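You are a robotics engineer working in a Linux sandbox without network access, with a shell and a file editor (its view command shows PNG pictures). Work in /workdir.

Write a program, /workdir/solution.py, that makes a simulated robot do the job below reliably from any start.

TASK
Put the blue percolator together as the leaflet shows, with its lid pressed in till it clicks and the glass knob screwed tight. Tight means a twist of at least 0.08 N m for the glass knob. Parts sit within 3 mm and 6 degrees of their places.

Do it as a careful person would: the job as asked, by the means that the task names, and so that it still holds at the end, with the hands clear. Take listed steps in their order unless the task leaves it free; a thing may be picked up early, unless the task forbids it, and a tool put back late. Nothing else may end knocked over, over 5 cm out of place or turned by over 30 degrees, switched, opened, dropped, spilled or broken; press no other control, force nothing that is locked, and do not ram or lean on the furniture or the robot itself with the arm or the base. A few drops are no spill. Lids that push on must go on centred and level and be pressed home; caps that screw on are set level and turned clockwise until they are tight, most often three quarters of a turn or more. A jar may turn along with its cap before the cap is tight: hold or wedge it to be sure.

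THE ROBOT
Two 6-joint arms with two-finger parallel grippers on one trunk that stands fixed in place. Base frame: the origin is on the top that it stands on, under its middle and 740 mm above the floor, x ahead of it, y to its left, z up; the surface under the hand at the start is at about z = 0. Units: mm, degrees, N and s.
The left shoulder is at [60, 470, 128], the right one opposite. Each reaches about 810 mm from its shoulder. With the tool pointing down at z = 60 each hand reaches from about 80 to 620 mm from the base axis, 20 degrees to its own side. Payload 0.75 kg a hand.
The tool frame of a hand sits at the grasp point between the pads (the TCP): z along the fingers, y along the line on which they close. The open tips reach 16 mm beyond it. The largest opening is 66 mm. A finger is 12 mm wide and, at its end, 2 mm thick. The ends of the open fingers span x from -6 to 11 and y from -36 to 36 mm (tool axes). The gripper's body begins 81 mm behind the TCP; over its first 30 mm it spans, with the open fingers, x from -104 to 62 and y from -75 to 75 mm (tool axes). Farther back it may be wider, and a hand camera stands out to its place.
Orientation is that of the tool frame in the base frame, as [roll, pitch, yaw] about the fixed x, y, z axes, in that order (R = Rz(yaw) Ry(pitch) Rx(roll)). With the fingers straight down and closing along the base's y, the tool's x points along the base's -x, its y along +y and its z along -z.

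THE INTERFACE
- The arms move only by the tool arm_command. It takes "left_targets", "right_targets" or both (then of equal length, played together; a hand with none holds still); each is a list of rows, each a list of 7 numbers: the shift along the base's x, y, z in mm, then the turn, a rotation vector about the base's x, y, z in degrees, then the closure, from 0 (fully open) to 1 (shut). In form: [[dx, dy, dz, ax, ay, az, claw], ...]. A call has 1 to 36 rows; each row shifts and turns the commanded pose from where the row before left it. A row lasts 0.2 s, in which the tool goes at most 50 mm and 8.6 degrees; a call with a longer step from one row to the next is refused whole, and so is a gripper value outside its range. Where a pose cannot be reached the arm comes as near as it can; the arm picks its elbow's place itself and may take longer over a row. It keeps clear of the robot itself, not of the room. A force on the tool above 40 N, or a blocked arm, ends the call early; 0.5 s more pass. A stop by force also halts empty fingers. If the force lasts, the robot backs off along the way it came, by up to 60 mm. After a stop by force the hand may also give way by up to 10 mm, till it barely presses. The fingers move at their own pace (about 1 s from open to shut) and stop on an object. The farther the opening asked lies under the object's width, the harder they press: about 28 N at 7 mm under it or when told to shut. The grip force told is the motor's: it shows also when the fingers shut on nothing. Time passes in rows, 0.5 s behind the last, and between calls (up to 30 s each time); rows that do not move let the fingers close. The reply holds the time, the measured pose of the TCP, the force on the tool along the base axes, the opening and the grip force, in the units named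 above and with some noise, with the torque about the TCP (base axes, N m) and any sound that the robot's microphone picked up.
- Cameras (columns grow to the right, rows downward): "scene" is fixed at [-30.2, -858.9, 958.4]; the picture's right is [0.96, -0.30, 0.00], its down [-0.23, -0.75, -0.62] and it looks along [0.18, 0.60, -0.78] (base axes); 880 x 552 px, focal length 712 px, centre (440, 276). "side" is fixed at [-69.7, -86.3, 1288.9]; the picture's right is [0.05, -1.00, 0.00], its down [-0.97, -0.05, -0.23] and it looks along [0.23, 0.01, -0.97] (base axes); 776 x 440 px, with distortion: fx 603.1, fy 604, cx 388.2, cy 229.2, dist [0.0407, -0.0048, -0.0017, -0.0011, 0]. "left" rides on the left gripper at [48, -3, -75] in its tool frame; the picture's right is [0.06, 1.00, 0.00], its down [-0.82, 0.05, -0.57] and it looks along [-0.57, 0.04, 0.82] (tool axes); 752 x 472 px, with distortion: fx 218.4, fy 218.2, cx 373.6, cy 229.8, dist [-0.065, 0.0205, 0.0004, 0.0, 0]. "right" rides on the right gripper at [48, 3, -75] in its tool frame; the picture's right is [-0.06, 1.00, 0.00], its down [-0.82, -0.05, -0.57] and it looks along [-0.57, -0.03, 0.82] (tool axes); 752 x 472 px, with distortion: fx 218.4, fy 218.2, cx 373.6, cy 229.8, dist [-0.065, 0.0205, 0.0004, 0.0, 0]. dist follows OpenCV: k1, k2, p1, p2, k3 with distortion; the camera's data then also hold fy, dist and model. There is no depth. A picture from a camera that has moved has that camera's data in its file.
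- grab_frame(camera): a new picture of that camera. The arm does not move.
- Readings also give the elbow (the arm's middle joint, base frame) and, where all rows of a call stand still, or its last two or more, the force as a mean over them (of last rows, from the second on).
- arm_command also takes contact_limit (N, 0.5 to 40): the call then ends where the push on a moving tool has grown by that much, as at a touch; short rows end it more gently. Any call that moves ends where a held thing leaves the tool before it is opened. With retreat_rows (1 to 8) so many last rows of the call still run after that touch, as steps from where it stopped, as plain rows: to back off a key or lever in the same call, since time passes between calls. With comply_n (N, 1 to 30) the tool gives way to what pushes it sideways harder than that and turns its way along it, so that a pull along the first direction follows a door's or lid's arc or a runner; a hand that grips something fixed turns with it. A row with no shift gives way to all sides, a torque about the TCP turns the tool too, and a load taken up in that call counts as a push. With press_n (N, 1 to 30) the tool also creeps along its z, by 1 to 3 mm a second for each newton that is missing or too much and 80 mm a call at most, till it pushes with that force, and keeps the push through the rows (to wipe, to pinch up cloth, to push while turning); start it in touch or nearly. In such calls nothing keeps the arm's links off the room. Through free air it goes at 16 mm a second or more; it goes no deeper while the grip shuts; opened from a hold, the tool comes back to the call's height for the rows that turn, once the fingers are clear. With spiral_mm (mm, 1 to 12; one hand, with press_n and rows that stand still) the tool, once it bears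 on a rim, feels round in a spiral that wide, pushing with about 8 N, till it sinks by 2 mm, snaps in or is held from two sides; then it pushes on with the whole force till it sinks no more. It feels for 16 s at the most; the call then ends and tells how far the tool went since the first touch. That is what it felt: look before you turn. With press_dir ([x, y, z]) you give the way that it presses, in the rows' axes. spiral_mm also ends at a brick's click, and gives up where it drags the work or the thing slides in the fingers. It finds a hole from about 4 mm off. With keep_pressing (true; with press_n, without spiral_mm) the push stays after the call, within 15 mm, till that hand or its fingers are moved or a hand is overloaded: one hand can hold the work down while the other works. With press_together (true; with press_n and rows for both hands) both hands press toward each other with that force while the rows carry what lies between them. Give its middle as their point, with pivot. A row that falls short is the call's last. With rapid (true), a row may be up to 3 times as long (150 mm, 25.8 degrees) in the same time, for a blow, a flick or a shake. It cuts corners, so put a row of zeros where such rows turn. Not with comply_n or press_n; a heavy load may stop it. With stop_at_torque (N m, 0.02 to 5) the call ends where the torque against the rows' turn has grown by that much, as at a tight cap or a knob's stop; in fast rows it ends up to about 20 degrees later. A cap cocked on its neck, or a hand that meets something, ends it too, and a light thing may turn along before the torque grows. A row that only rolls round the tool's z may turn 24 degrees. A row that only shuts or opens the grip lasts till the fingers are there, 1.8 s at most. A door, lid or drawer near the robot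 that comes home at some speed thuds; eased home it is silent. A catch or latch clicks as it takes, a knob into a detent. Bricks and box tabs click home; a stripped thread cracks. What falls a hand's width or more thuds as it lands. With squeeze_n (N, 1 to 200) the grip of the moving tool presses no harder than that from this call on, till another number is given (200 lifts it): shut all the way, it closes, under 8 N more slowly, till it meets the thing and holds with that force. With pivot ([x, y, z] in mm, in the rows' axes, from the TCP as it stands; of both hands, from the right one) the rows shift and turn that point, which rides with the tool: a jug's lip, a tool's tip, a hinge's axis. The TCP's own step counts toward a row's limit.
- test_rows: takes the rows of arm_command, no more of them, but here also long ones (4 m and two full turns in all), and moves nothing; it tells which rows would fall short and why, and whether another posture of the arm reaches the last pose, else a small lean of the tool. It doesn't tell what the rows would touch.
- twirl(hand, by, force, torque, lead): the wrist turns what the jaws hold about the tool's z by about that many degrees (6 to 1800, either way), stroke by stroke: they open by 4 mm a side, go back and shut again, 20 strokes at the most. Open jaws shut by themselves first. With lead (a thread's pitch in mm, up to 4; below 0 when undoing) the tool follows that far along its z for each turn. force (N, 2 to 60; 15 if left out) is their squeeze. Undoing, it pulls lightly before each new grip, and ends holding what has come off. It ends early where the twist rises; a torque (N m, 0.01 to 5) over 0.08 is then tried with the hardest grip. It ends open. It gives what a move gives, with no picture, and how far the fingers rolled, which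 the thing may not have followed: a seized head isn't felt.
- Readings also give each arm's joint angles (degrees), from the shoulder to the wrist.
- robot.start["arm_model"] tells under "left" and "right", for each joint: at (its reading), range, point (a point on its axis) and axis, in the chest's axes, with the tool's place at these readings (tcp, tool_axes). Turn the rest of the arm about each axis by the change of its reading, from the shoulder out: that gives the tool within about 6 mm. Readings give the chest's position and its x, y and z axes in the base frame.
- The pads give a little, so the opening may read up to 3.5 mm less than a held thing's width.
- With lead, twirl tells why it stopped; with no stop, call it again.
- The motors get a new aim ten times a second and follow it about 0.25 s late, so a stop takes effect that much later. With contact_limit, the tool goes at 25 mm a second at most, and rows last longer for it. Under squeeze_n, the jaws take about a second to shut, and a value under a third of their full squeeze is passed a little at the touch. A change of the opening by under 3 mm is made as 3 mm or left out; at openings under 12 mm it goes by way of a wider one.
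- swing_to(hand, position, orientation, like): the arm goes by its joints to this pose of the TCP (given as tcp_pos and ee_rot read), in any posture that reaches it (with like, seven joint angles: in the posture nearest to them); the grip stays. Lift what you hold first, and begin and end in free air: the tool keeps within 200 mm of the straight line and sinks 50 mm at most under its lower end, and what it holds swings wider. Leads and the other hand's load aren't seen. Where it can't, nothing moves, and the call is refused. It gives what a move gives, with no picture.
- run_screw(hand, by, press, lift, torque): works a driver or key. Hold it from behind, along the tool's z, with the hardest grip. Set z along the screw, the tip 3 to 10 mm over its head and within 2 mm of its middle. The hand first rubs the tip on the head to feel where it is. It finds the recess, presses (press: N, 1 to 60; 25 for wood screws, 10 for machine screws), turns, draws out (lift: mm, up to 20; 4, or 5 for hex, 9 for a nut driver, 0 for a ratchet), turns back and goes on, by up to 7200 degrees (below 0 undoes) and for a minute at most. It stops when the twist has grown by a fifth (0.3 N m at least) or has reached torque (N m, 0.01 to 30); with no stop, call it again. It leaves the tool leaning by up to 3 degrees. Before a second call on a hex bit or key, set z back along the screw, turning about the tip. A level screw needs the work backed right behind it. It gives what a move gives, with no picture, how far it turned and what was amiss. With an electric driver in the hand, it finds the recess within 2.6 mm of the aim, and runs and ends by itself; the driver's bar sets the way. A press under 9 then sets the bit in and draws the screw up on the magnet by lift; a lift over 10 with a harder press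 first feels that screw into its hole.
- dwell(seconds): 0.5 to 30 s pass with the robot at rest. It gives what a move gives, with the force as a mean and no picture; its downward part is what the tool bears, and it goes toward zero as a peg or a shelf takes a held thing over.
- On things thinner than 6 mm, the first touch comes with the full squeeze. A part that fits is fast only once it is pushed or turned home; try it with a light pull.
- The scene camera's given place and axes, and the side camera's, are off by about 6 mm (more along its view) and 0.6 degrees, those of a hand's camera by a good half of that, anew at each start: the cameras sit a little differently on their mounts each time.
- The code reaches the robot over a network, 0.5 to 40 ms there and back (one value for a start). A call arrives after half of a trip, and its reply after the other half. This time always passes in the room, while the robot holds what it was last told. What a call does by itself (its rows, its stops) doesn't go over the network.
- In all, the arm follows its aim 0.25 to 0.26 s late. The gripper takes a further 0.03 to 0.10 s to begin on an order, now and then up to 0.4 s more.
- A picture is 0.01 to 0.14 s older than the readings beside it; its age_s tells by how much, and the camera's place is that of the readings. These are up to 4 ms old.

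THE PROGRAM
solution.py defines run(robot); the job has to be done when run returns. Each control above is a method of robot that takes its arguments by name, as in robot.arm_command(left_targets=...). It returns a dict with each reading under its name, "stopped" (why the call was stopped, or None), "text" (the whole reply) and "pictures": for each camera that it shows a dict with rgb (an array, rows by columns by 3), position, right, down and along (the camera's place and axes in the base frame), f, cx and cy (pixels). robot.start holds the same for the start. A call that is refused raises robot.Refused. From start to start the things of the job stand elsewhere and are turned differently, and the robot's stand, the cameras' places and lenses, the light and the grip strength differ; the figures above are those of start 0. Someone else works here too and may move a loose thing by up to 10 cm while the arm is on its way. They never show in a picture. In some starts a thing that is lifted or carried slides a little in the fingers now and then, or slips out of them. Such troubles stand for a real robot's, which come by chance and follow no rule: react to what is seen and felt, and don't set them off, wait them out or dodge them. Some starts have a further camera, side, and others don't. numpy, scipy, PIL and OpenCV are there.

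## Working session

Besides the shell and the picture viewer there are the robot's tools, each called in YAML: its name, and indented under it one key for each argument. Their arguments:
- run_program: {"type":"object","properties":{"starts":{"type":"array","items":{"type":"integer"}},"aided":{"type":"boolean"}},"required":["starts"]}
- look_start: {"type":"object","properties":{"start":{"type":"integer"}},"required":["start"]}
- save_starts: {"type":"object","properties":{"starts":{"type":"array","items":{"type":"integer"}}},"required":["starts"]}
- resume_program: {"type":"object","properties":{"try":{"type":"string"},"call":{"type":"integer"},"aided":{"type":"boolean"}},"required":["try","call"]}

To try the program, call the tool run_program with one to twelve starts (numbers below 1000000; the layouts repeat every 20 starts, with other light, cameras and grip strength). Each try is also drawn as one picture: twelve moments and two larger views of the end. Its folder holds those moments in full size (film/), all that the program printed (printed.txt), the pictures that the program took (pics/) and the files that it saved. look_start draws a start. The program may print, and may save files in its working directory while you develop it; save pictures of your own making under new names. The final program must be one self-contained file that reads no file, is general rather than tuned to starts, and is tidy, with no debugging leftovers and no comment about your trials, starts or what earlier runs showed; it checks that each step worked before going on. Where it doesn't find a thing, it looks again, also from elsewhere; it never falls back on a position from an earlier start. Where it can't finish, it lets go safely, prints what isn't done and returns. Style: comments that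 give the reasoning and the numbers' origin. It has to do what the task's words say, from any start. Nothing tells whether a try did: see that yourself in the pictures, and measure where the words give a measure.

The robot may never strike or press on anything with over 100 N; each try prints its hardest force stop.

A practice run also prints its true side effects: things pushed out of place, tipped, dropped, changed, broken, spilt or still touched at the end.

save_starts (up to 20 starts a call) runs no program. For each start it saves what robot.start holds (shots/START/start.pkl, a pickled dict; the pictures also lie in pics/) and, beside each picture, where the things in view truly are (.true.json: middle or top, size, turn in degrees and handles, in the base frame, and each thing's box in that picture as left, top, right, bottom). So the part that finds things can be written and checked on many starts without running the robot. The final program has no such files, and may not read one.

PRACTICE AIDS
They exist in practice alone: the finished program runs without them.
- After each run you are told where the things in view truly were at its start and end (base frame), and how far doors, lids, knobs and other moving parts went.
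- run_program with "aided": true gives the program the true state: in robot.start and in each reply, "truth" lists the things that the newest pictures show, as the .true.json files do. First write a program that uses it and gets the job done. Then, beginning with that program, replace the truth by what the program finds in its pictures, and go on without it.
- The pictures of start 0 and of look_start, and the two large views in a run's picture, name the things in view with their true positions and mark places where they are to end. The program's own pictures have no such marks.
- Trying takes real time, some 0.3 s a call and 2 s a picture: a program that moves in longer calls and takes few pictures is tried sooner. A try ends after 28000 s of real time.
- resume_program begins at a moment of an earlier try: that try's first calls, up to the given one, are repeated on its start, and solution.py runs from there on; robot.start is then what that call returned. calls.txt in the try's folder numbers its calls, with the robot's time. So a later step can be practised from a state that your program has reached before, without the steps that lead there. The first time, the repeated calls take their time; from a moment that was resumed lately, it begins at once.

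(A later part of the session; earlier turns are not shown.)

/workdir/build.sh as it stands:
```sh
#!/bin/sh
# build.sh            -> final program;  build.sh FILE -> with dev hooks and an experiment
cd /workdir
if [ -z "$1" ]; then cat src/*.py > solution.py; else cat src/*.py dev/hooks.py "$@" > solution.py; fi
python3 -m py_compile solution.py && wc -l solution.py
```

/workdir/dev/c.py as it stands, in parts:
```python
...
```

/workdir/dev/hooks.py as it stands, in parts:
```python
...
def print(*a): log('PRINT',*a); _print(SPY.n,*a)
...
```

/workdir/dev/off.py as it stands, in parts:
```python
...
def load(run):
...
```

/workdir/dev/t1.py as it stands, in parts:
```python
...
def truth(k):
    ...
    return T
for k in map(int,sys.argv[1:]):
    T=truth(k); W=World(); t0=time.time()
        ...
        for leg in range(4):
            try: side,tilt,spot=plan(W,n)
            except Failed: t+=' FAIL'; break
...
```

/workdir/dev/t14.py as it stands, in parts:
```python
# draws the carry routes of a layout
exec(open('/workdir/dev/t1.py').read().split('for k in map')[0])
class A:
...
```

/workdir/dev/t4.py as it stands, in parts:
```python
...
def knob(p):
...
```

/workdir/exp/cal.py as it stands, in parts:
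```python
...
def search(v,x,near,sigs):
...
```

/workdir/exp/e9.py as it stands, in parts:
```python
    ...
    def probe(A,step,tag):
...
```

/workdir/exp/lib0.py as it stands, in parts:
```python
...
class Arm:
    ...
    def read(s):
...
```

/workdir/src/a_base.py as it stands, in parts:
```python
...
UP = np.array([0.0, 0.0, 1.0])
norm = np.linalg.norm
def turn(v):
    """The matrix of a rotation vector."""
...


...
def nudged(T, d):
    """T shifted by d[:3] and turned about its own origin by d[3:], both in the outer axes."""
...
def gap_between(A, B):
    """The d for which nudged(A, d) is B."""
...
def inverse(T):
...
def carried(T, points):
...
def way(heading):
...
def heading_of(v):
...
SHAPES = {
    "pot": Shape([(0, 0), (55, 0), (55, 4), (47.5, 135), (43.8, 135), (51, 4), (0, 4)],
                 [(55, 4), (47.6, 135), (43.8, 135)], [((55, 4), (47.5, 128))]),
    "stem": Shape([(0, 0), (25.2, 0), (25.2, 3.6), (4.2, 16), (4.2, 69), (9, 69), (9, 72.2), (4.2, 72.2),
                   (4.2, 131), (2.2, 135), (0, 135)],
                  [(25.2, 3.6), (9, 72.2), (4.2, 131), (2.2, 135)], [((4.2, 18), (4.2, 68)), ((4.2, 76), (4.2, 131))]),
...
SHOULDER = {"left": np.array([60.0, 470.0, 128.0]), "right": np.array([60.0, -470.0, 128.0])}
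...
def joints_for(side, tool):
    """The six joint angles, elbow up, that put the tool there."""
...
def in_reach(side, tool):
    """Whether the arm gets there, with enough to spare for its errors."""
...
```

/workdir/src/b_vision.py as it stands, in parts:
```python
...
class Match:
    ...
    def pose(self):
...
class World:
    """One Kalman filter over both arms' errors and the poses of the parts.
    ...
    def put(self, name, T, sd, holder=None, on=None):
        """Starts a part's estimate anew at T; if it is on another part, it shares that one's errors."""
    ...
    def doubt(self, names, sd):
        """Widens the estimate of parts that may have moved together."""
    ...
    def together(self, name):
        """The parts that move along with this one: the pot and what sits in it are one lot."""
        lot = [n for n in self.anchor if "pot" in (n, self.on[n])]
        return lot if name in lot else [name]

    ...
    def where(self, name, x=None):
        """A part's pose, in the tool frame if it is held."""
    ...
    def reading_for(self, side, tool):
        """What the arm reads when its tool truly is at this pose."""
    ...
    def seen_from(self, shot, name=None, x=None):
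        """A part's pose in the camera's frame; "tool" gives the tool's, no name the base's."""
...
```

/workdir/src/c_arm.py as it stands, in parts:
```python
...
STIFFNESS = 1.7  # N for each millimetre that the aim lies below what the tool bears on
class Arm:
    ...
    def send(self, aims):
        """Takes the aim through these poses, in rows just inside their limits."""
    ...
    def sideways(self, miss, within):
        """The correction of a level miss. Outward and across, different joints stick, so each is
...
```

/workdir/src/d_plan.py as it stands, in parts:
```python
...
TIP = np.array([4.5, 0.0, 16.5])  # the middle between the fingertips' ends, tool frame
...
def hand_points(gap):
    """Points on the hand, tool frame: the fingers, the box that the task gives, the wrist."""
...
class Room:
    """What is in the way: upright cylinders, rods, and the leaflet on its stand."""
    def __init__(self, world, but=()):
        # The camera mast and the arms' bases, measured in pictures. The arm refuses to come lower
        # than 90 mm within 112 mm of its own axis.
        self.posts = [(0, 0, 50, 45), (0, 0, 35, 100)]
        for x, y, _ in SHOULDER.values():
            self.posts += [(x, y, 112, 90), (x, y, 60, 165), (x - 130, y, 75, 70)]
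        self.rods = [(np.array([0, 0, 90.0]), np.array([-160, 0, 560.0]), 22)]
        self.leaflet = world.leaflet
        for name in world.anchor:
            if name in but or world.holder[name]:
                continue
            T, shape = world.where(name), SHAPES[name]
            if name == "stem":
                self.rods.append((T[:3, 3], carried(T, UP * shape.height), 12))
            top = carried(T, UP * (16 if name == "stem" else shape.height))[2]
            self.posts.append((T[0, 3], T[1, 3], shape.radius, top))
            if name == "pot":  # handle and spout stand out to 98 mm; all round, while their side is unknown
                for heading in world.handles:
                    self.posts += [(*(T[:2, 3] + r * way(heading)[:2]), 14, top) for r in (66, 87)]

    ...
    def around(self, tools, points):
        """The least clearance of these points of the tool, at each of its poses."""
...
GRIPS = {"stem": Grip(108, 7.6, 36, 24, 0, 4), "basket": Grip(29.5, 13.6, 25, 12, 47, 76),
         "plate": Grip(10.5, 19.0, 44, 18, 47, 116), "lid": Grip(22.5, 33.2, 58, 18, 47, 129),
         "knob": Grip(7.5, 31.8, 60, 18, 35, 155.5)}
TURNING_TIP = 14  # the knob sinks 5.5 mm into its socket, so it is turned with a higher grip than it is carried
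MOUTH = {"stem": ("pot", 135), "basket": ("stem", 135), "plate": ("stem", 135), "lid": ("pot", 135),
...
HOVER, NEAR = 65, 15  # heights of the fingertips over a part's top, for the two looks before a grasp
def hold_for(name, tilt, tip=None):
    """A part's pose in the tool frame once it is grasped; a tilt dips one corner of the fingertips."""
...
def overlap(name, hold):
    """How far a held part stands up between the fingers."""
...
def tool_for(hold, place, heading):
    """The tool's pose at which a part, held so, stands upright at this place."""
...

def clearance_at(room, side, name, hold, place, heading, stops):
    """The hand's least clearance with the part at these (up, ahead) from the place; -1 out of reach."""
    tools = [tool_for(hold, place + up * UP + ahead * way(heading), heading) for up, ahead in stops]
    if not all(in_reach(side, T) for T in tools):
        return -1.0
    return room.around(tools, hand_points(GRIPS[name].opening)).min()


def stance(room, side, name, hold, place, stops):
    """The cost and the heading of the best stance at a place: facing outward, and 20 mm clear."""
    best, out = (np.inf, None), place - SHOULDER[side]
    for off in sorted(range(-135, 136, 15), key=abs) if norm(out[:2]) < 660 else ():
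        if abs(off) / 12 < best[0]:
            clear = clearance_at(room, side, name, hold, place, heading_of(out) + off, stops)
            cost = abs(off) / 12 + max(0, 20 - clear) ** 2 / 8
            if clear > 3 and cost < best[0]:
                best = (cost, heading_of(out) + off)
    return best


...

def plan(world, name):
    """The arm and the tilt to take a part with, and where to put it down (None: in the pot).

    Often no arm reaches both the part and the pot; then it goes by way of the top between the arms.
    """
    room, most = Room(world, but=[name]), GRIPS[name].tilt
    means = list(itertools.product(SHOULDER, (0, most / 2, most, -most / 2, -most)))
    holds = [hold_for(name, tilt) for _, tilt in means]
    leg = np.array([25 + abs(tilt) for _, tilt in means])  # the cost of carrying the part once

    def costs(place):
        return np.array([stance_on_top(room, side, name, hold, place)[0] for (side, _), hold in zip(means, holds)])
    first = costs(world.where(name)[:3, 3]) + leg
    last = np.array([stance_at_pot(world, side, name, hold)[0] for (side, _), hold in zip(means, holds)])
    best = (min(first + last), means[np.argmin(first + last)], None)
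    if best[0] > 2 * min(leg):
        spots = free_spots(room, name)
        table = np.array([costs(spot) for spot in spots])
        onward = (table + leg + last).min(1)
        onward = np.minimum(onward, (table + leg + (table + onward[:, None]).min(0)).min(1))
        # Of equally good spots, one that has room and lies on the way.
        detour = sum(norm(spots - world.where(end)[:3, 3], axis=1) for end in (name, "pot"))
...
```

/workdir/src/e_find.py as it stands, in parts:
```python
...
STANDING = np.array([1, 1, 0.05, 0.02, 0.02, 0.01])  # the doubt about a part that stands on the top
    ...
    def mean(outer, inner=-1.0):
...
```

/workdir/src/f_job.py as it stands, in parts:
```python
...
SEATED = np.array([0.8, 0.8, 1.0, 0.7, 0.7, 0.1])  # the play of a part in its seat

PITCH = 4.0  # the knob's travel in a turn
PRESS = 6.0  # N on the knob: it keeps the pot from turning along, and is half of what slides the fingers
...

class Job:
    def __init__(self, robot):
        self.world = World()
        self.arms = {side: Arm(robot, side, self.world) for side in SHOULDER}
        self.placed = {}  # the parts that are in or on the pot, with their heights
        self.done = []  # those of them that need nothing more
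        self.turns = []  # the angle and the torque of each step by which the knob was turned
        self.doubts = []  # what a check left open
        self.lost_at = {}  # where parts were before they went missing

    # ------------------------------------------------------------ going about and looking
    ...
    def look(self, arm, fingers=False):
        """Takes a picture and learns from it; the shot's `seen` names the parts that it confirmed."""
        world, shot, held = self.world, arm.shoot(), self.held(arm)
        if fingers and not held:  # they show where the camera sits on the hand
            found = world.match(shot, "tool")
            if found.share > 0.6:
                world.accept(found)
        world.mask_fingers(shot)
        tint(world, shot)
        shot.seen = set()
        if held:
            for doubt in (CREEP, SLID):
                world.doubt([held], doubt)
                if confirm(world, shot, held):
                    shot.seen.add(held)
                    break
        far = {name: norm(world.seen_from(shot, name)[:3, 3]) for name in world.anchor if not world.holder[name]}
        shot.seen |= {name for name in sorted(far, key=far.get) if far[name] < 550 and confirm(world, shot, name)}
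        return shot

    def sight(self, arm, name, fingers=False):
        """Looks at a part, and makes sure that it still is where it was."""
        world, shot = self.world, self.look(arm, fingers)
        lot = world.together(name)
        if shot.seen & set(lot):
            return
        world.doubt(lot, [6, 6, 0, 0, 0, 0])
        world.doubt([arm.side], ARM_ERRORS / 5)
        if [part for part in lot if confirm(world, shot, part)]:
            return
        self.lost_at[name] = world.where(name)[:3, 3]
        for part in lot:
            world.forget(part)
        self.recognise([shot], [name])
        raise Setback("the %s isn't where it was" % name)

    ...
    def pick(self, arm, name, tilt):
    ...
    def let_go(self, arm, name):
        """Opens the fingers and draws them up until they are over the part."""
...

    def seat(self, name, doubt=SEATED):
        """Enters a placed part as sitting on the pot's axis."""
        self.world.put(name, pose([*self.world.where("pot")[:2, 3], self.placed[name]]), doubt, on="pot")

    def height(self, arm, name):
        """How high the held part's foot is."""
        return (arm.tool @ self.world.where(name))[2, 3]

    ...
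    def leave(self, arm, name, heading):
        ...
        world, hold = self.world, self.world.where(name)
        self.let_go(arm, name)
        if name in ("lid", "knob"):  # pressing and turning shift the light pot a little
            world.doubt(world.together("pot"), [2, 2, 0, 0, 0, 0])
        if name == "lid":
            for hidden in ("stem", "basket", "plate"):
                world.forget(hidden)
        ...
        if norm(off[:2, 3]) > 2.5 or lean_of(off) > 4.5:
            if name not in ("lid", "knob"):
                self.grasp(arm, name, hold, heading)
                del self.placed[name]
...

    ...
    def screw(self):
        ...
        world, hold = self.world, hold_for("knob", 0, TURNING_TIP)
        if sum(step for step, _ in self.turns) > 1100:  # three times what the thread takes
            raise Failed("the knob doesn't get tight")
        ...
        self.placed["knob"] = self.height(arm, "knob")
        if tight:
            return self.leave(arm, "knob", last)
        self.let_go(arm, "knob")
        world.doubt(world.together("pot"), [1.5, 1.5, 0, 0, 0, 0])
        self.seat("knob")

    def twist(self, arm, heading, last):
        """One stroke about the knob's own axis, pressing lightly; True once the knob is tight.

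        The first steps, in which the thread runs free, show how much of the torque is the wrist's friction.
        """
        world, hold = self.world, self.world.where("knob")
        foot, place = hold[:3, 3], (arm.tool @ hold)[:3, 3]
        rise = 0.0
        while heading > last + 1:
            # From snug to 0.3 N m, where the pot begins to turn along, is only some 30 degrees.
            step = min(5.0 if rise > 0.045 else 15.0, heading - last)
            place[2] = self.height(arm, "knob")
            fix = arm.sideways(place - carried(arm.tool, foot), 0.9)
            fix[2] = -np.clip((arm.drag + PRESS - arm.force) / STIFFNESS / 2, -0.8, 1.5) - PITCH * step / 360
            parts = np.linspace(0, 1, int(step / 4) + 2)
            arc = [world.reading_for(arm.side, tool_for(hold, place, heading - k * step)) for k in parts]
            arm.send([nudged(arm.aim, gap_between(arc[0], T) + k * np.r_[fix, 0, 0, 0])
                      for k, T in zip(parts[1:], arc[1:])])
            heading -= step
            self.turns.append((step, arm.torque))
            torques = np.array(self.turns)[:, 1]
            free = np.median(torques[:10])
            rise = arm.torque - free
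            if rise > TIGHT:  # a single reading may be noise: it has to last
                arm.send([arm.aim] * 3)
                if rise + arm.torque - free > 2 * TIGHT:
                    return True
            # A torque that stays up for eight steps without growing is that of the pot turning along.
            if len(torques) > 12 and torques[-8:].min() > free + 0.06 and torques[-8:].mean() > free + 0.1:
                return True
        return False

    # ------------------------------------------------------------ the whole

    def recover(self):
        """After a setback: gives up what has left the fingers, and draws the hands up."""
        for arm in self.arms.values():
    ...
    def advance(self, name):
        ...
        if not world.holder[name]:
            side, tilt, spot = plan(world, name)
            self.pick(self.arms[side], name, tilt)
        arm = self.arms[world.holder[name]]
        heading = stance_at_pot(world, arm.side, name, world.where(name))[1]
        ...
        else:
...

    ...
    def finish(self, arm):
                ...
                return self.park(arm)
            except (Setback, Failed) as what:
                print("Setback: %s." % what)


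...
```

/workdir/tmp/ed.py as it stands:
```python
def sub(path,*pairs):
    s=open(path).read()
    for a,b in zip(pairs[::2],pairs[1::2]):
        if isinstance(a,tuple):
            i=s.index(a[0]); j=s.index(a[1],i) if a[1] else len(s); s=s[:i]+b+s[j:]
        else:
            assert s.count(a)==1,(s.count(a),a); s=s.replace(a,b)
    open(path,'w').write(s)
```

View /workdir/start0/pics/000_scene.png

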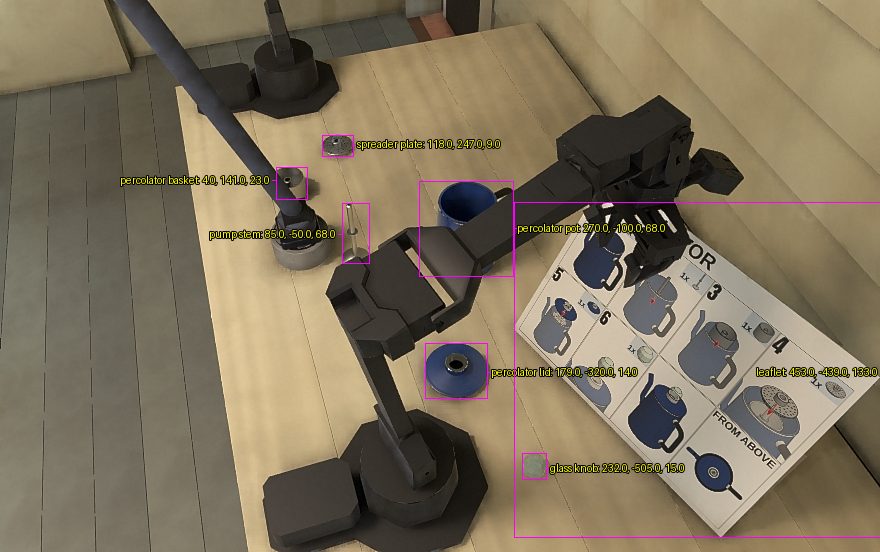

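```bash
cd /workdir && cp -r src tmp/src_ctx5_start && for r in 45 48 49 51 54 58 59; do echo == $r; grep -A4 "twist" runs/020_start$r/log.txt | grep -v "^--" | grep -v " z " | cut -c1-170; done
```

```text
== 45
 464   twist False 
        tq 5 1 2 -1 2 4 
        Fz 8 11 8 10 11 11 
 465     {knob [214.0, -224.0] t0 y103 z153.0} {lid [214.0, -225.0] t0 y71 z129.0} {pot [215.0, -225.0] t0 y-23 z0.0}
 514   twist True 
        tq 6 6 5 4 2 0 4 11 4 2 7 3 8 7 9 8 7 7 14 22 16 18 14 23 16 
        Fz 6 8 9 7 10 9 8 11 10 9 9 12 9 11 13 11 8 9 14 9 8 10 10 11 12 
 515     {knob [215.0, -225.0] t0 y179 z150.0} {lid [215.0, -225.0] t0 y56 z129.0} {pot [216.0, -226.0] t0 y-35 z0.0}
== 48
 537   twist False 
        tq 4 1 0 4 4 6 
        Fz 5 8 11 10 8 9 
 538     {knob [220.0, -168.0] t0 y-63 z153.0} {lid [220.0, -168.0] t0 y135 z129.0} {pot [221.0, -169.0] t0 y-26 z0.0}
 584   twist True 
        tq 8 1 2 3 2 5 7 4 5 6 5 6 7 7 7 3 14 13 14 15 23 19 
        Fz 6 10 8 9 14 9 9 9 8 8 8 14 13 11 12 9 10 11 10 8 11 12 
 585     {knob [224.0, -172.0] t0 y21 z150.0} {lid [224.0, -172.0] t0 y132 z129.0} {pot [225.0, -173.0] t0 y-28 z0.0}
== 49
 477   twist False 
        tq 5 3 -2 2 -1 0 
        Fz -0 0 4 6 7 6 
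 478     {knob [318.0, -128.0] t0 y91 z153.0} {lid [318.0, -128.0] t0 y114 z129.0} {pot [318.0, -130.0] t0 y-90 z0.0}
 531   twist True 
        tq 2 -4 6 5 2 4 3 3 -3 1 0 3 2 -1 -2 2 7 10 11 14 10 15 15 19 16 
        Fz 3 10 4 5 9 10 10 8 12 11 8 11 12 16 14 13 12 12 10 8 8 10 9 12 12 
 532     {knob [318.0, -130.0] t0 y161 z150.0} {lid [318.0, -130.0] t0 y95 z129.0} {pot [318.0, -131.0] t0 y-108 z0.0}
== 51
 465   twist False 
        tq 4 0 7 2 2 2 
        Fz 5 6 7 14 7 9 
 466     {knob [172.0, -132.0] t0 y93 z153.0} {lid [172.0, -132.0] t0 y27 z129.0} {pot [174.0, -132.0] t0 y20 z0.0}
 524   twist True 
        tq 7 3 0 3 -1 3 4 2 3 5 2 2 3 4 3 -3 -2 7 13 7 15 11 5 24 15 
        Fz 5 9 11 7 9 9 11 12 12 13 8 9 11 14 12 8 11 11 8 14 11 10 12 11 7 
 525     {knob [168.0, -131.0] t0 y152 z150.0} {lid [168.0, -131.0] t0 y-4 z129.0} {pot [170.0, -131.0] t0 y-11 z0.0}
== 54
 569   twist False 
        tq 2 2 3 5 5 5 
        Fz 8 9 10 8 11 11 
 570     {knob [151.0, -174.0] t0 y-15 z153.0} {lid [151.0, -174.0] t0 y117 z129.0} {pot [152.0, -174.0] t0 y28 z0.0}
 618   twist True 
        tq 6 4 4 5 2 4 3 4 3 4 5 3 6 6 5 7 7 7 12 18 15 7 34 18 
        Fz 6 5 10 8 9 12 13 13 9 13 9 11 12 11 9 11 11 8 12 10 9 9 8 8 
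 619     {knob [148.0, -172.0] t0 y36 z150.0} {lid [148.0, -172.0] t0 y80 z129.0} {pot [149.0, -173.0] t0 y-7 z0.0}
== 58
 420   twist False 
        tq 1 4 3 7 5 -1 
        Fz 9 4 8 8 10 12 
 421     {knob [265.0, -174.0] t0 y152 z153.0} {lid [265.0, -174.0] t0 y-9 z129.0} {pot [264.0, -174.0] t0 y-159 z0.0}
 477   twist True 
        tq 1 1 0 3 3 5 3 4 7 5 5 5 5 1 4 3 3 13 13 22 18 
        Fz 2 7 7 10 10 9 11 8 7 11 14 8 13 11 10 10 10 9 9 9 9 
 478     {knob [267.0, -175.0] t0 y-116 z150.0} {lid [267.0, -175.0] t0 y-13 z129.0} {pot [266.0, -175.0] t0 y-163 z0.0}
== 59
 412   twist False 
        tq 1 3 1 5 -1 2 
        Fz 11 7 10 4 4 9 
 413     {knob [251.0, -73.0] t0 y176 z153.0} {lid [251.0, -73.0] t0 y2 z129.0} {pot [250.0, -72.0] t0 y127 z0.0}
 466   twist False 
        tq 3 4 6 6 3 4 -5 5 4 4 4 4 7 2 4 2 10 10 8 10 7 18 18 2 2 
        Fz 2 5 5 7 11 9 10 9 8 9 14 15 10 15 14 12 10 10 8 8 4 12 12 12 10 
 467     {knob [261.0, -78.0] t0 y-134 z150.0} {lid [261.0, -78.0] t0 y-39 z129.0} {pot [261.0, -76.0] t0 y88 z0.0}
 500   twist True 
        tq 15 21 15 20 17 
        Fz 4 2 3 6 6 
 501     {knob [258.0, -80.0] t0 y-158 z150.0} {lid [258.0, -80.0] t0 y-62 z129.0} {pot [259.0, -79.0] t0 y66 z0.0}
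```

```bash
cd /workdir && cat > tmp/e.py <<'E'
exec(open('tmp/ed.py').read())
sub('src/d_plan.py',
('        # The camera mast and the arms','        self.rods ='),
'''        # The camera mast and the arms' bases, measured in pictures.
        self.posts = [(0, 0, 50, 45), (0, 0, 35, 100)]
        for x, y, _ in SHOULDER.values():
            self.posts += [(x, y, 100, 20), (x, y, 90, 75), (x, y, 60, 165), (x - 130, y, 75, 70)]
''',
('def clearance_at(','def stance('),
'''def gets_there(side, tool, hand):
    """Whether the arm takes this pose: it refuses to bring the hand under 90 mm within 112 mm of its own axis."""
    x, y, z = (carried(tool, hand) - SHOULDER[side] * [1, 1, 0]).T
    return in_reach(side, tool) and not ((np.hypot(x, y) < 115) & (z < 93)).any()


def clearance_at(room, side, name, hold, place, heading, stops):
    """The hand's least clearance with the part at these (up, ahead) from the place; -1 out of reach."""
    hand = hand_points(GRIPS[name].opening)
    tools = [tool_for(hold, place + up * UP + ahead * way(heading), heading) for up, ahead in stops]
    return room.around(tools, hand).min() if all(gets_there(side, T, hand) for T in tools) else -1.0


''',
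'''def plan(world, name):
    """The arm and the tilt to take a part with, and where to put it down (None: in the pot).

    Often no arm reaches both the part and the pot; then it goes by way of the top between the arms.
''','''def plan(world, name, failed):
    """The arm and the tilt to take a part with, and where to put it down (None: in the pot).

    Often no arm reaches both the part and the pot; then it goes by way of the top between the arms.
    Each time that an arm and a tilt have failed counts against them.
''',
'first = costs(world.where(name)[:3, 3]) + leg\n','first = costs(world.where(name)[:3, 3]) + leg + [20 * failed.count(m) ** 2 for m in means]\n')
sub('src/b_vision.py','lot = [n for n in self.anchor if "pot" in (n, self.on[n])]','lot = [n for n in self.anchor if n == "pot" or self.on[n]]')
sub('src/f_job.py',
('PITCH = 4.0','\n\nclass Job'),
'''PITCH, THREAD = 4.0, 360  # the knob's travel in a turn, and how far it turns until it is snug
# N on the knob. The firmer push keeps the pot from turning along; beyond it, the knob slides in the fingers.
PRESS, FIRM = 6.0, 13.0
TIGHT = 0.13  # N m over the free-running torque: the 0.08 asked for, and three times the doubt in that difference
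''',
'''        self.doubts = []  # what''','''        self.failed = []  # the arms and tilts with which the next part couldn't be taken
        self.doubts = []  # what''',
'''        far = {name: norm(world.seen_from(shot, name)[:3, 3]) for name in world.anchor if not world.holder[name]}
''','''        # In its socket, the glass knob shows too little of its outline to be measured.
        far = {name: norm(world.seen_from(shot, name)[:3, 3]) for name in world.anchor
               if not world.holder[name] and world.on[name] != "lid"}
''',
('    def seat(','    def height('),
'''    def seat(self, name, doubt=SEATED):
        """Enters a placed part as sitting on the axis of what holds it."""
        base = "lid" if name == "knob" else "pot"
        self.world.put(name, pose([*self.world.where(base)[:2, 3], self.placed[name]]), doubt, on=base)

''',
'''        if name in ("lid", "knob"):  # pressing and turning shift the light pot a little
            world.doubt(world.together("pot"), [2, 2, 0, 0, 0, 0])
        if name == "lid":
''','''        if name == "lid":  # pressing shifts the light pot a little
            world.doubt(world.together("pot"), [2, 2, 0, 0, 0, 0])
''',
'if name not in ("lid", "knob"):\n                self.grasp','if name != "lid":\n                self.grasp',
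'''> 1100:  # three times what the thread takes''','''> 2 * THREAD:''',
('        if tight:\n','    # ------------------------------------------------------------ the whole'),
'''        self.let_go(arm, "knob")
        world.doubt(world.together("pot"), [3, 3, 0, 0, 0, 0])  # the light pot follows the hand a little
        self.seat("knob", SEATED / 2)
        if tight:
            self.done.append("knob")

    def twist(self, arm, heading, last):
        """One stroke about the knob's own axis, pressing on it; True once the knob is tight.

        The steps in which the thread runs free show how much of the torque is the wrist's friction.
        """
        world, hold = self.world, self.world.where("knob")
        foot, place = hold[:3, 3], (arm.tool @ hold)[:3, 3]
        lowest = carried(world.where("lid"), SHAPES["lid"].height * UP)[2] + 2  # for the fingertips
        while heading > last + 1:
            steps, torques = np.reshape(self.turns, (-1, 2)).T
            free = np.median(torques[:20]) if len(torques) > 3 else 0.05
            snug = steps.sum() > THREAD - 40 or (len(torques) > 1 and torques[-2:].mean() > free + 0.06)
            step = min(5.0 if snug else 15.0, heading - last)
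            place[2] = self.height(arm, "knob")
            fix = arm.sideways(place - carried(arm.tool, foot), 2.0 if snug else 0.9)
            sink = (arm.drag + (FIRM if snug else PRESS) - arm.force) / STIFFNESS / 2 + PITCH * step / 360
            fix[2] = -np.clip(sink, -0.8, 1.5 * (carried(arm.tool, TIP)[2] > lowest))
            parts = np.linspace(0, 1, int(step / 4) + 2)
            arc = [world.reading_for(arm.side, tool_for(hold, place, heading - k * step)) for k in parts]
            arm.send([nudged(arm.aim, gap_between(arc[0], T) + k * np.r_[fix, 0, 0, 0])
                      for k, T in zip(parts[1:], arc[1:])])
            heading -= step
            readings = [arm.torque]
            while len(readings) < 6 and np.mean(readings) > free + 0.08:  # one reading is noisy by 0.03 N m
                arm.send([arm.aim])
                readings.append(arm.torque)
            self.turns.append((step, np.mean(readings)))
            # A torque that stays a little lower through five steps is as sure; the pot then turns along.
            lasting = np.mean([torque for _, torque in self.turns[-5:]]) > free + 0.1 and len(torques) > 5
            if lasting or np.mean(readings) > free + TIGHT:
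                if steps.sum() < THREAD - 90:
                    self.doubts.append("the knob got tight early, so it may be cocked")
                return True
        return False

''',
'''            side, tilt, spot = plan(world, name)
            self.pick(self.arms[side], name, tilt)
''','''            side, tilt, spot = plan(world, name, self.failed)
            self.failed.append((side, tilt))
            self.pick(self.arms[side], name, tilt)
            self.failed.clear()
''',
'''        self.lost_at[name] = world.where(name)[:3, 3]
''','''        self.lost_at[name] = world.where(name)[:3, 3]
        self.failed.clear()
''',
'except (Setback, Failed) as what:','except (Setback, Failed, arm.robot.Refused) as what:')
sub('src/d_plan.py','TURNING_TIP = 14 ','TURNING_TIP = 15.5 ')
sub('dev/t1.py','plan(W,n)','plan(W,n,[])')
E
python3 tmp/e.py && ./build.sh exp/none.py && (python3 dev/t1.py 0 1 2 3 4 5 6 7 8 9 > tmp/p1 & python3 dev/t1.py 10 11 12 13 14 15 16 17 18 19 > tmp/p2; wait; cat tmp/p1 tmp/p2)
```

```text
1745 solution.py
0 13s stem: r+0 h0 c0>c0 | basket: l+0 h60 c5>(140,60) r+0 h0 c0>c0 | plate: l+0 h0 c0>(140,60) r+0 h0 c0>c0 | lid: r+0 h0 c0>c0 | knob: r+0 h0 c0>c0
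1 11s stem: l+12 h0 c0>c0 | basket: l+6 h0 c0>c0 | plate: l+0 h0 c0>c4 | lid: r+0 h15 c1>c8 | knob: r-9 h0 c0>(140,-210) r+0 h0 c0>c0
2 17s stem: l+0 h0 c0>c0 | basket: l+0 h0 c0>c0 | plate: l+0 h0 c0>c0 | lid: r-18 h0 c0>c10 | knob: r+0 h-15 c2>(350,0) l+0 h30 c3>c0
3 13s stem: l+0 h0 c0>c0 | basket: l+0 h0 c0>c0 | plate: l+0 h0 c0>c0 | lid: r+0 h0 c0>(200,-30) l+0 h0 c0>c0 | knob: r+0 h-30 c2>(170,-60) l+0 h0 c0>c0
4 26s stem: r+0 h0 c0>c0 | basket: l+0 h0 c0>(200,60) r+0 h0 c0>c0 | plate: l+0 h0 c0>(290,30) r+0 h0 c0>c0 | lid: r+0 h0 c0>c0 | knob: r-9 h0 c0>(260,-330) r+0 h0 c0>c0
5 15s stem: r+0 h0 c0>c0 | basket: l+0 h0 c0>(230,30) r+0 h0 c0>c0 | plate: l+0 h0 c0>(350,0) r+0 h0 c0>c0 | lid: r+0 h0 c0>c0 | knob: r+0 h0 c0>c0
6 27s stem: r+12 h0 c0>c0 | basket: l+0 h30 c2>(140,60) r+0 h0 c0>c0 | plate: l+0 h0 c0>(140,60) r+0 h0 c0>c0 | lid: r+0 h0 c0>c0 | knob: r+0 h-135 c35>c0
7 6s stem: l+0 h0 c0>(140,30) r+0 h0 c0>c0 | basket: l-12 h0 c0>c11 | plate: l-9 h0 c0>c11 | lid: r+0 h-30 c2>c0 | knob: r+0 h0 c0>c0
8 20s stem: l+0 h0 c0>(230,0) r+0 h0 c0>c0 | basket: l+0 h0 c0>(200,60) r+0 h0 c0>c0 | plate: l+0 h0 c0>(230,60) r+0 h0 c0>c0 | lid: r+0 h0 c0>c0 | knob: r+0 h0 c0>c0
9 11s stem: l+0 h0 c0>(200,0) r+0 h0 c0>c0 | basket: r+12 h45 c5>c0 | plate: l+0 h0 c0>(170,60) r+0 h0 c0>c0 | lid: r+0 h0 c0>c0 | knob: r+0 h0 c0>c0
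10 10s stem: r+0 h-15 c1>c0 | basket: l-12 h0 c0>c11 | plate: l-9 h0 c0>c11 | lid: r+0 h0 c0>c0 | knob: r-9 h15 c1>(200,-270) r+0 h0 c0>c0
11 21s stem: r+24 h0 c0>c0 | basket: l+0 h0 c0>(170,60) r+0 h0 c0>c0 | plate: l+0 h0 c0>(170,60) r+0 h0 c0>c0 | lid: r+0 h0 c0>c0 | knob: r+9 h105 c9>(230,-300) r+0 h0 c0>c0
12 13s stem: r+12 h0 c0>c0 | basket: l+0 h0 c0>(260,30) r+0 h0 c0>c0 | plate: l+0 h0 c0>(260,30) r+0 h0 c0>c0 | lid: r+0 h0 c1>c0 | knob: r+0 h60 c7>c0
13 0s stem: r+0 h0 c0>c0 | basket: r+0 h0 c0>c0 | plate: r+0 h0 c0>c0 | lid: r+0 h0 c0>c0 | knob: r+0 h0 c1>c0
14 7s stem: r+0 h-75 c6>c0 | basket: r+12 h0 c0>c0 | plate: l+0 h0 c0>(230,60) r+0 h0 c0>c0 | lid: r+0 h0 c0>c0 | knob: r+0 h0 c0>c0
15 15s stem: r+0 h0 c0>c0 | basket: l+0 h0 c0>(170,-30) r+0 h0 c0>c0 | plate: r+9 h0 c0>c0 | lid: r+0 h0 c0>c0 | knob: r-9 h-15 c1>(20,-270) r+0 h0 c0>c0
16 24s stem: l+0 h0 c0>(110,-30) r+0 h0 c0>c0 | basket: r+0 h0 c0>c0 | plate: l+0 h0 c0>(230,60) r+0 h0 c0>c0 | lid: r+0 h-15 c1>c0 | knob: r-9 h0 c0>(290,-330) r+0 h0 c0>c0
17 0s stem: l+24 h0 c0>c0 | basket: l+0 h0 c0>c9 | plate: l+0 h0 c0>c8 | lid: r+0 h-30 c2>c5 | knob: r+0 h0 c0>c0
18 17s stem: r+0 h0 c0>c0 | basket: l+0 h0 c0>(170,60) r+0 h0 c0>c0 | plate: r+0 h0 c0>c0 | lid: r+0 h0 c0>c0 | knob: r-18 h-45 c4>(50,-240) r+0 h0 c0>c0
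19 17s stem: l+0 h0 c0>(110,30) r+0 h0 c0>c0 | basket: r+12 h0 c0>c0 | plate: l-9 h0 c0>c11 | lid: r+0 h0 c0>c0 | knob: r-9 h0 c0>(80,-210) r+0 h0 c0>c0
```

```bash
cd /workdir && cat > tmp/k.py <<'E'
exec(open('/workdir/dev/t1.py').read().split('for k in map')[0])
for k in (1,4,6,10,11,15,16,18,19):
    T=truth(k); W=World()
    for n in ('pot','knob'): W.put(n,pose([*T[n]['centre'][:2],0]),STANDING)
    W.leaflet=pose([*T['leaflet']['centre'][:2],0],turn([0,0,T['leaflet']['yaw']])); W.handles=[T['pot']['yaw'],T['pot']['yaw']+180]
    p=W.where('knob')[:3,3]; o=p-SHOULDER['right']; R=Room(W,['knob'])
    print(k,p[:2],'r %.0f b %.0f'%(norm(o[:2]),heading_of(o)),'leaf',carried(inverse(W.leaflet),p)[:2])
    for tilt in (0,-4.5,-9):
        h=hold_for('knob',tilt); ov=overlap('knob',h)
        print('   ',tilt,[int(clearance_at(R,'right','knob',h,p,heading_of(o)+off,[(0,0),(ov+NEAR,0),(ov+HOVER,0)])) for off in range(-135,136,15)])
E
python3 tmp/k.py
```

```text
1 [ 191. -487.] r 132 b -7 leaf [ 107.6  -205.15]
    0 [-1, -1, -1, -1, -1, -1, -1, -1, -1, -1, -1, -1, -1, -1, -1, -1, -1, -1, -1]
    -4.5 [-1, -1, -1, -1, -1, -1, -1, -1, -1, -1, -1, -1, -1, -1, -1, -1, -1, -1, -1]
    -9 [-1, -1, -1, -1, -1, -1, -1, -1, 11, 19, 19, -1, -1, -1, -1, -1, -1, -1, -1]
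4 [ 200. -427.] r 146 b 17 leaf [ 115.81 -380.9 ]
    0 [-1, -1, -1, -1, -1, -1, -1, -1, -1, -1, -1, -1, -1, -1, -1, -1, -1, -1, -1]
    -4.5 [-1, -1, -1, -1, -1, -1, -1, -1, -1, -1, -1, -1, -1, -1, -1, -1, -1, -1, -1]
    -9 [-1, -1, -1, -1, -1, -1, -1, 21, 22, 25, 22, 21, -1, -1, -1, -1, -1, -1, -1]
6 [ 261. -276.] r 279 b 44 leaf [-131.   -287.71]
    0 [6, 3, -1, -6, -6, -5, -2, -5, -4, -20, -12, -2, -6, -9, -22, -9, -7, -9, -5]
    -4.5 [14, 10, 5, -6, -1, -6, -8, -13, -4, -24, -19, -8, -6, -16, -27, -10, -3, -10, -11]
    -9 [22, 18, 12, 0, -5, -13, -9, -7, -6, -26, -26, -15, -13, -22, -31, -7, -3, -3, -6]
10 [ 200. -516.] r 147 b -18 leaf [  85.67 -202.09]
    0 [-1, -1, -1, -1, -1, -1, -1, -1, -1, -1, -1, -1, -1, -1, -1, -1, -1, -1, -1]
    -4.5 [-1, -1, -1, -1, -1, -1, -1, -1, -1, -1, -1, -1, -1, -1, -1, -1, -1, -1, -1]
    -9 [-1, -1, -1, -1, -1, -1, -1, 7, 7, 15, 19, 8, -1, -1, -1, -1, -1, -1, -1]
11 [ 106. -318.] r 159 b 73 leaf [ -76.5  -346.65]
    0 [-1, -1, -1, -1, -1, -1, -1, -1, -1, -1, -1, -1, -1, -1, -1, -1, -1, -1, -1]
    -4.5 [-1, -1, -1, -1, -1, -1, -1, -1, -1, -1, -1, -1, -1, -1, -1, -1, -1, -1, -1]
    -9 [-1, -1, -1, -1, -1, -1, -1, -2, 3, 7, 7, -2, -1, -1, -1, -1, -1, -1, -1]
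15 [ 177. -407.] r 133 b 28 leaf [ -51.57 -357.02]
    0 [-1, -1, -1, -1, -1, -1, -1, -1, -1, -1, -1, -1, -1, -1, -1, -1, -1, -1, -1]
    -4.5 [-1, -1, -1, -1, -1, -1, -1, -1, -1, -1, -1, -1, -1, -1, -1, -1, -1, -1, -1]
    -9 [-1, -1, -1, -1, -1, -1, -1, -1, 19, 0, -17, -1, -1, -1, -1, -1, -1, -1, -1]
16 [ 216. -429.] r 161 b 15 leaf [  49.   -355.58]
    0 [-1, -1, -1, -1, -1, -1, -1, -1, -1, -1, -1, -1, -1, -1, -1, -1, -1, -1, -1]
    -4.5 [-1, -1, -1, -1, -1, -1, -1, -1, -1, -1, -1, -1, -1, -1, -1, -1, -1, -1, -1]
    -9 [-1, -1, -1, -1, -1, -1, 22, 31, 31, 36, 31, 31, 22, -1, -1, -1, -1, -1, -1]
18 [ 149. -349.] r 150 b 54 leaf [-142.74 -371.86]
    0 [-1, -1, -1, -1, -1, -1, -1, -1, -1, -1, -1, -1, -1, -1, -1, -1, -1, -1, -1]
    -4.5 [-1, -1, -1, -1, -1, -1, -1, -1, -1, -1, -1, -1, -1, -1, -1, -1, -1, -1, -1]
    -9 [-1, -1, -1, -1, -1, -1, -1, 5, 0, 0, 4, 5, -1, -1, -1, -1, -1, -1, -1]
19 [  78. -337.] r 134 b 82 leaf [ -84.15 -498.14]
    0 [-1, -1, -1, -1, -1, -1, -1, -1, -1, -1, -1, -1, -1, -1, -1, -1, -1, -1, -1]
    -4.5 [-1, -1, -1, -1, -1, -1, -1, -1, -1, -1, -1, -1, -1, -1, -1, -1, -1, -1, -1]
    -9 [-1, -1, -1, -1, -1, -1, -1, -1, 19, 19, 19, -1, -1, -1, -1, -1, -1, -1, -1]
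```

```bash
cd /workdir && grep -h "pick .* knob\|put_down .* knob" runs/020_start{44,51,55,56,58,59}/log.txt runs/017_start{1,6}/log.txt; cat > tmp/k.py <<'E'
exec(open('/workdir/dev/t1.py').read().split('for k in map')[0])
for r in (132,146,160,175):
  for tilt in (0,-9):
    h=hold_for('knob',tilt); p=SHOULDER['right']*[1,1,0]+r*way(0)
    for up in (0,90):
        T=tool_for(h,p+up*UP,0); P=carried(T,hand_points(60))-SHOULDER['right']*[1,1,0]; m=P[:,2]<93
        print(r,tilt,up,joints_for('right',T),in_reach('right',T),norm(P[m,:2],axis=1).min() if m.any() else None,P[m][norm(P[m,:2],axis=1).argmin()] if m.any() else '')
E
python3 tmp/k.py; cat runs/021_start55/printed.txt | cut -c1-250 | head -50; cat exp/e9.py
```

```text
 413 pick right knob 0
 415 pick right knob 0
 350 pick right knob 0
 366 pick right knob 0
 383 pick right knob 0
 398 pick right knob 0
 412 pick right knob 0
 427 pick right knob 0
 453 pick right knob 0
 467 pick right knob 0
 481 pick right knob 0
 369 pick right knob 0
 349 pick right knob 0
 313 pick right knob -9.0
 335 put_down right knob [ -40. -210.    0.]
 357 pick right knob 0
 399 pick right knob -9.0
 425 put_down right knob [ -40. -210.    0.]
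 447 pick right knob 0
132 0 0 [  0.   -28.39 159.29   0.    49.1    0.  ] True 79.07117047318826 [ 76.5 -20.   86. ]
132 0 90 [  0.   -41.22 146.51   0.    74.71   0.  ] True None 
132 -9 0 [  0.   -19.61 153.87   0.    54.74   0.  ] True 130.62615331491267 [126.65  32.     9.64]
132 -9 90 [  0.   -32.72 142.47   0.    79.25   0.  ] True None 
146 0 0 [  0.   -24.79 156.99   0.    47.8    0.  ] True 92.6836015700728 [ 90.5 -20.   86. ]
146 0 90 [  0.   -37.69 144.75   0.    72.94   0.  ] True None 
146 -9 0 [  0.   -16.61 151.38   0.    54.23   0.  ] True 144.2403480580589 [140.65  32.     9.64]
146 -9 90 [  0.   -29.5  140.44   0.    78.06   0.  ] True None 
160 0 0 [  0.   -21.46 154.62   0.    46.85   0.  ] True 106.39666348152089 [104.5 -20.   86. ]
160 0 90 [  0.   -34.3  142.88   0.    71.42   0.  ] True None 
160 -9 0 [  0.   -13.79 148.84   0.    53.95   0.  ] True 157.9220190029525 [154.65  32.     9.64]
160 -9 90 [  0.   -26.4  138.31   0.    77.08   0.  ] True None 
175 0 0 [  0.   -18.15 152.     0.    46.15   0.  ] True 121.16208152718407 [119.5 -20.   86. ]
175 0 90 [  0.   -30.81 140.76   0.    70.05   0.  ] True None 
175 -9 0 [  0.   -10.92 146.05   0.    53.86   0.  ] True 172.6376031655511 [169.65  32.     9.64]
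175 -9 90 [  0.   -23.19 135.93   0.    76.25   0.  ] True None 
right hand would fall short: row 31, 32, 33, 34, 35, 36 (row 31: the arm would meet the robot's body; short by 6.0 mm and 0.0 degrees; no clear posture reaches the last pose from here)
right hand would fall short: row 19, 20, 21, 22, 23, 24, 25, 26, 27, 28, 29, 30, 31, 32, 33, 34, 35, 36 (row 19: the arm would meet the robot's body; short by 7.0 mm and 0.0 degrees; no clear posture reaches the last pose from here)
calls 236 t 0 real 67
import re
def _run(robot):
    out=[]; side='right'; T0=read_pose(robot.start,side); shown=0
    def probe(A,step,tag):
        nonlocal shown
        hi=shifted(A,z=max(0,250-A[2,3]))
        rows=[[*map(float,gap_between(T0,hi)),0.0],[*map(float,gap_between(hi,A)),0.0]]+[[*map(float,step),0,0,0,0.0]]*34
        try: r=robot.test_rows(right_targets=rows)
        except robot.Refused as e: _print(e); return
        if shown<2: shown+=1; _print(r['text'][:500])
        out.append((tag,A,step,r['text']))
    for b in (-60,0,45,90,130):
        for z in (22,45,90,170):
            for tilt in (-30,0,18,45):
                for off in (0,90) if tilt else (0,45,90,150):
                    A=pose([*(SHOULDER[side]+260*way(b))[:2],z],downward(b+off,tilt))
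                    probe(A,-5*way(b),('base',b,z,tilt,off))
    for b in (-90,-45,0,30):
        for z in (22,60,170):
            for off in (-60,0,60):
                p=230*way(b); h=heading_of(p*[1,1,0]*.5-SHOULDER[side])
                probe(pose([*p[:2],z],downward(h+off)),-5*way(b),('mast',b,z,0,off))
    pickle.dump(out,open('probe.pkl','wb'))
```

```bash
cd /workdir && cat > tmp/k.py <<'E'
import pickle,re,collections
O=pickle.load(open('runs/021_start55/probe.pkl','rb')); D=collections.defaultdict(list)
for tag,A,step,t in O:
    if tag[0]!='base': continue
    m=re.search(r'\(row (\d+): ([^;]*)',t)
    D[tag[2:]].append('%d%s'%(260-5*(int(m[1])-2),'b' if 'body' in m[2] else 'r') if m else '-')
for k,v in D.items():
    if k[0]<100: print(k,' '.join(v))
E
python3 tmp/k.py; grep "!!\|PRINT" runs/020_start55/log.txt | cut -c1-220 | head -6; python3 dev/c.py 020_start55 358 365 | cut -c1-200
```

```text
(22, -30, 0) 115b 115b 115b 115b 125b
(22, -30, 90) 175b 175b 170b 175b 265r
(22, 0, 0) 135b 135b 130b 130b 155b
(22, 0, 45) 170b 165b 165b 170b 160b
(22, 0, 90) 165b 165b 170b 165b 265r
(22, 0, 150) 145b 160b 265r 265r 265r
(22, 18, 0) 185b 190b 190b 190b 195b
(22, 18, 90) 165b 165b 170b 265r 265r
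(22, 45, 0) 260r 260r 215b 260r 225b
(22, 45, 90) 165b 175b 170b 265r 265r
(45, -30, 0) 120b 125b 125b 120b 120b
(45, -30, 90) 165b 165b 165b 160b 265r
(45, 0, 0) 125b 125b 125b 125b 150b
(45, 0, 45) 160b 155b 155b 160b 160b
(45, 0, 90) 165b 165b 165b 165b 265r
(45, 0, 150) 140b 150b 265r 265r 265r
(45, 18, 0) 145b 145b 140b 145b 170b
(45, 18, 90) 160b 165b 165b 265r 265r
(45, 45, 0) 260r 260r 260r 260r 210r
(45, 45, 90) 155b 165b 165b 265r 265r
(90, -30, 0) 120b 120b 120b 120b 120b
(90, -30, 90) 140b 140b 145b 145b 265r
(90, 0, 0) 115b 115b 115b 115b 120b
(90, 0, 45) 140b 135b 140b 140b 135b
(90, 0, 90) 140b 140b 145b 140b 265r
(90, 0, 150) 115b 130b 265r 265r 265r
(90, 18, 0) 115b 115b 110b 115b 120b
(90, 18, 90) 140b 145b 150b 265r 265r
(90, 45, 0) 160b 160b 160b 160b 160b
(90, 45, 90) 140b 145b 150b 265r 265r
 344    !! None heard: snap
 364    !! None right hand out of reach, approached as far as the arm can: row 1 (row 1: the arm would meet the robot's body; short by 6.0 mm and 0.0 degrees)
 364 PRINT Setback: the right arm stopped: out of reach.
 381    !! None right hand out of reach, approached as far as the arm can: row 1 (row 1: the arm would meet the robot's body; short by 6.0 mm and 0.0 degrees)
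 381 PRINT Setback: the right arm stopped: out of reach.
 396    !! None right hand out of reach, approached as far as the arm can: row 1 (row 1: the arm would meet the robot's body; short by 6.0 mm and 0.0 degrees)
359 r 1 [ 0.  0. -4.  0.  0.  0.] -> [ 180.  -406.5   56.8] [ 179.6   -0.8 -167.9] q [ 27.1 -34.4 155.    0.6  60.1  14.5] F [ 0.5 -0.1  5.1] g 58.4 
360 r 1 [ 0.  0. -4.  0.  0.  0.] -> [ 180.  -406.6   53. ] [ 179.6   -0.7 -167.8] q [ 27.  -33.8 155.5   0.6  59.   14.5] F [-0.2 -0.2  4.7] g 58.4 
361 r 1 [ 0.   0.  -2.1  0.   0.   0. ] -> [ 180.6 -406.3   51.2] [ 179.7   -0.8 -167.8] q [ 27.  -33.3 155.6   0.6  58.3  14.5] F [-0.1 -0.5  5.1] g 58.4 
362 r 1 [-0.8 -0.4  0.   0.   0.   0. ] -> [ 180.2 -406.5   50.9] [ 179.7   -0.8 -167.8] q [ 27.  -33.3 155.7   0.6  58.3  14.5] F [0.3 0.9 3.9] g 58.4 
363 r 1 [ 0.  0. -6.  0.  0.  0.] -> [ 179.8 -406.7   46.5] [ 179.7   -0.7 -167.8] q [ 27.  -32.7 156.4   0.6  57.   14.4] F [0.1 0.9 5.7] g 58.4 
364 r 1 [ 0.  0. -6.  0.  0.  0.] -> [ 179.8 -406.7   46.5] [ 179.7   -0.7 -167.8] q [ 27.  -32.7 156.4   0.6  57.   14.4] F [-0.4  0.3  5.2] g 58.4 
365 r 5 [ 0.1  0.6 69.8  0.1  0.1  0.2] -> [ 177.4 -407.   111.1] [ 179.7   -1.5 -167.5] q [ 27.3 -40.6 146.8   0.7  75.1  14.6] F [ 0.8  1.3 -4.1] g 58.4 
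```

```bash
cd /workdir && cat > tmp/e.py <<'E'
exec(open('tmp/ed.py').read())
sub('src/d_plan.py','max(0, 20 - clear) ** 2 / 8','max(0, 20 - clear) ** 2 / 5')
E
python3 tmp/e.py && ./build.sh exp/none.py
```

```text
1745 solution.py
```

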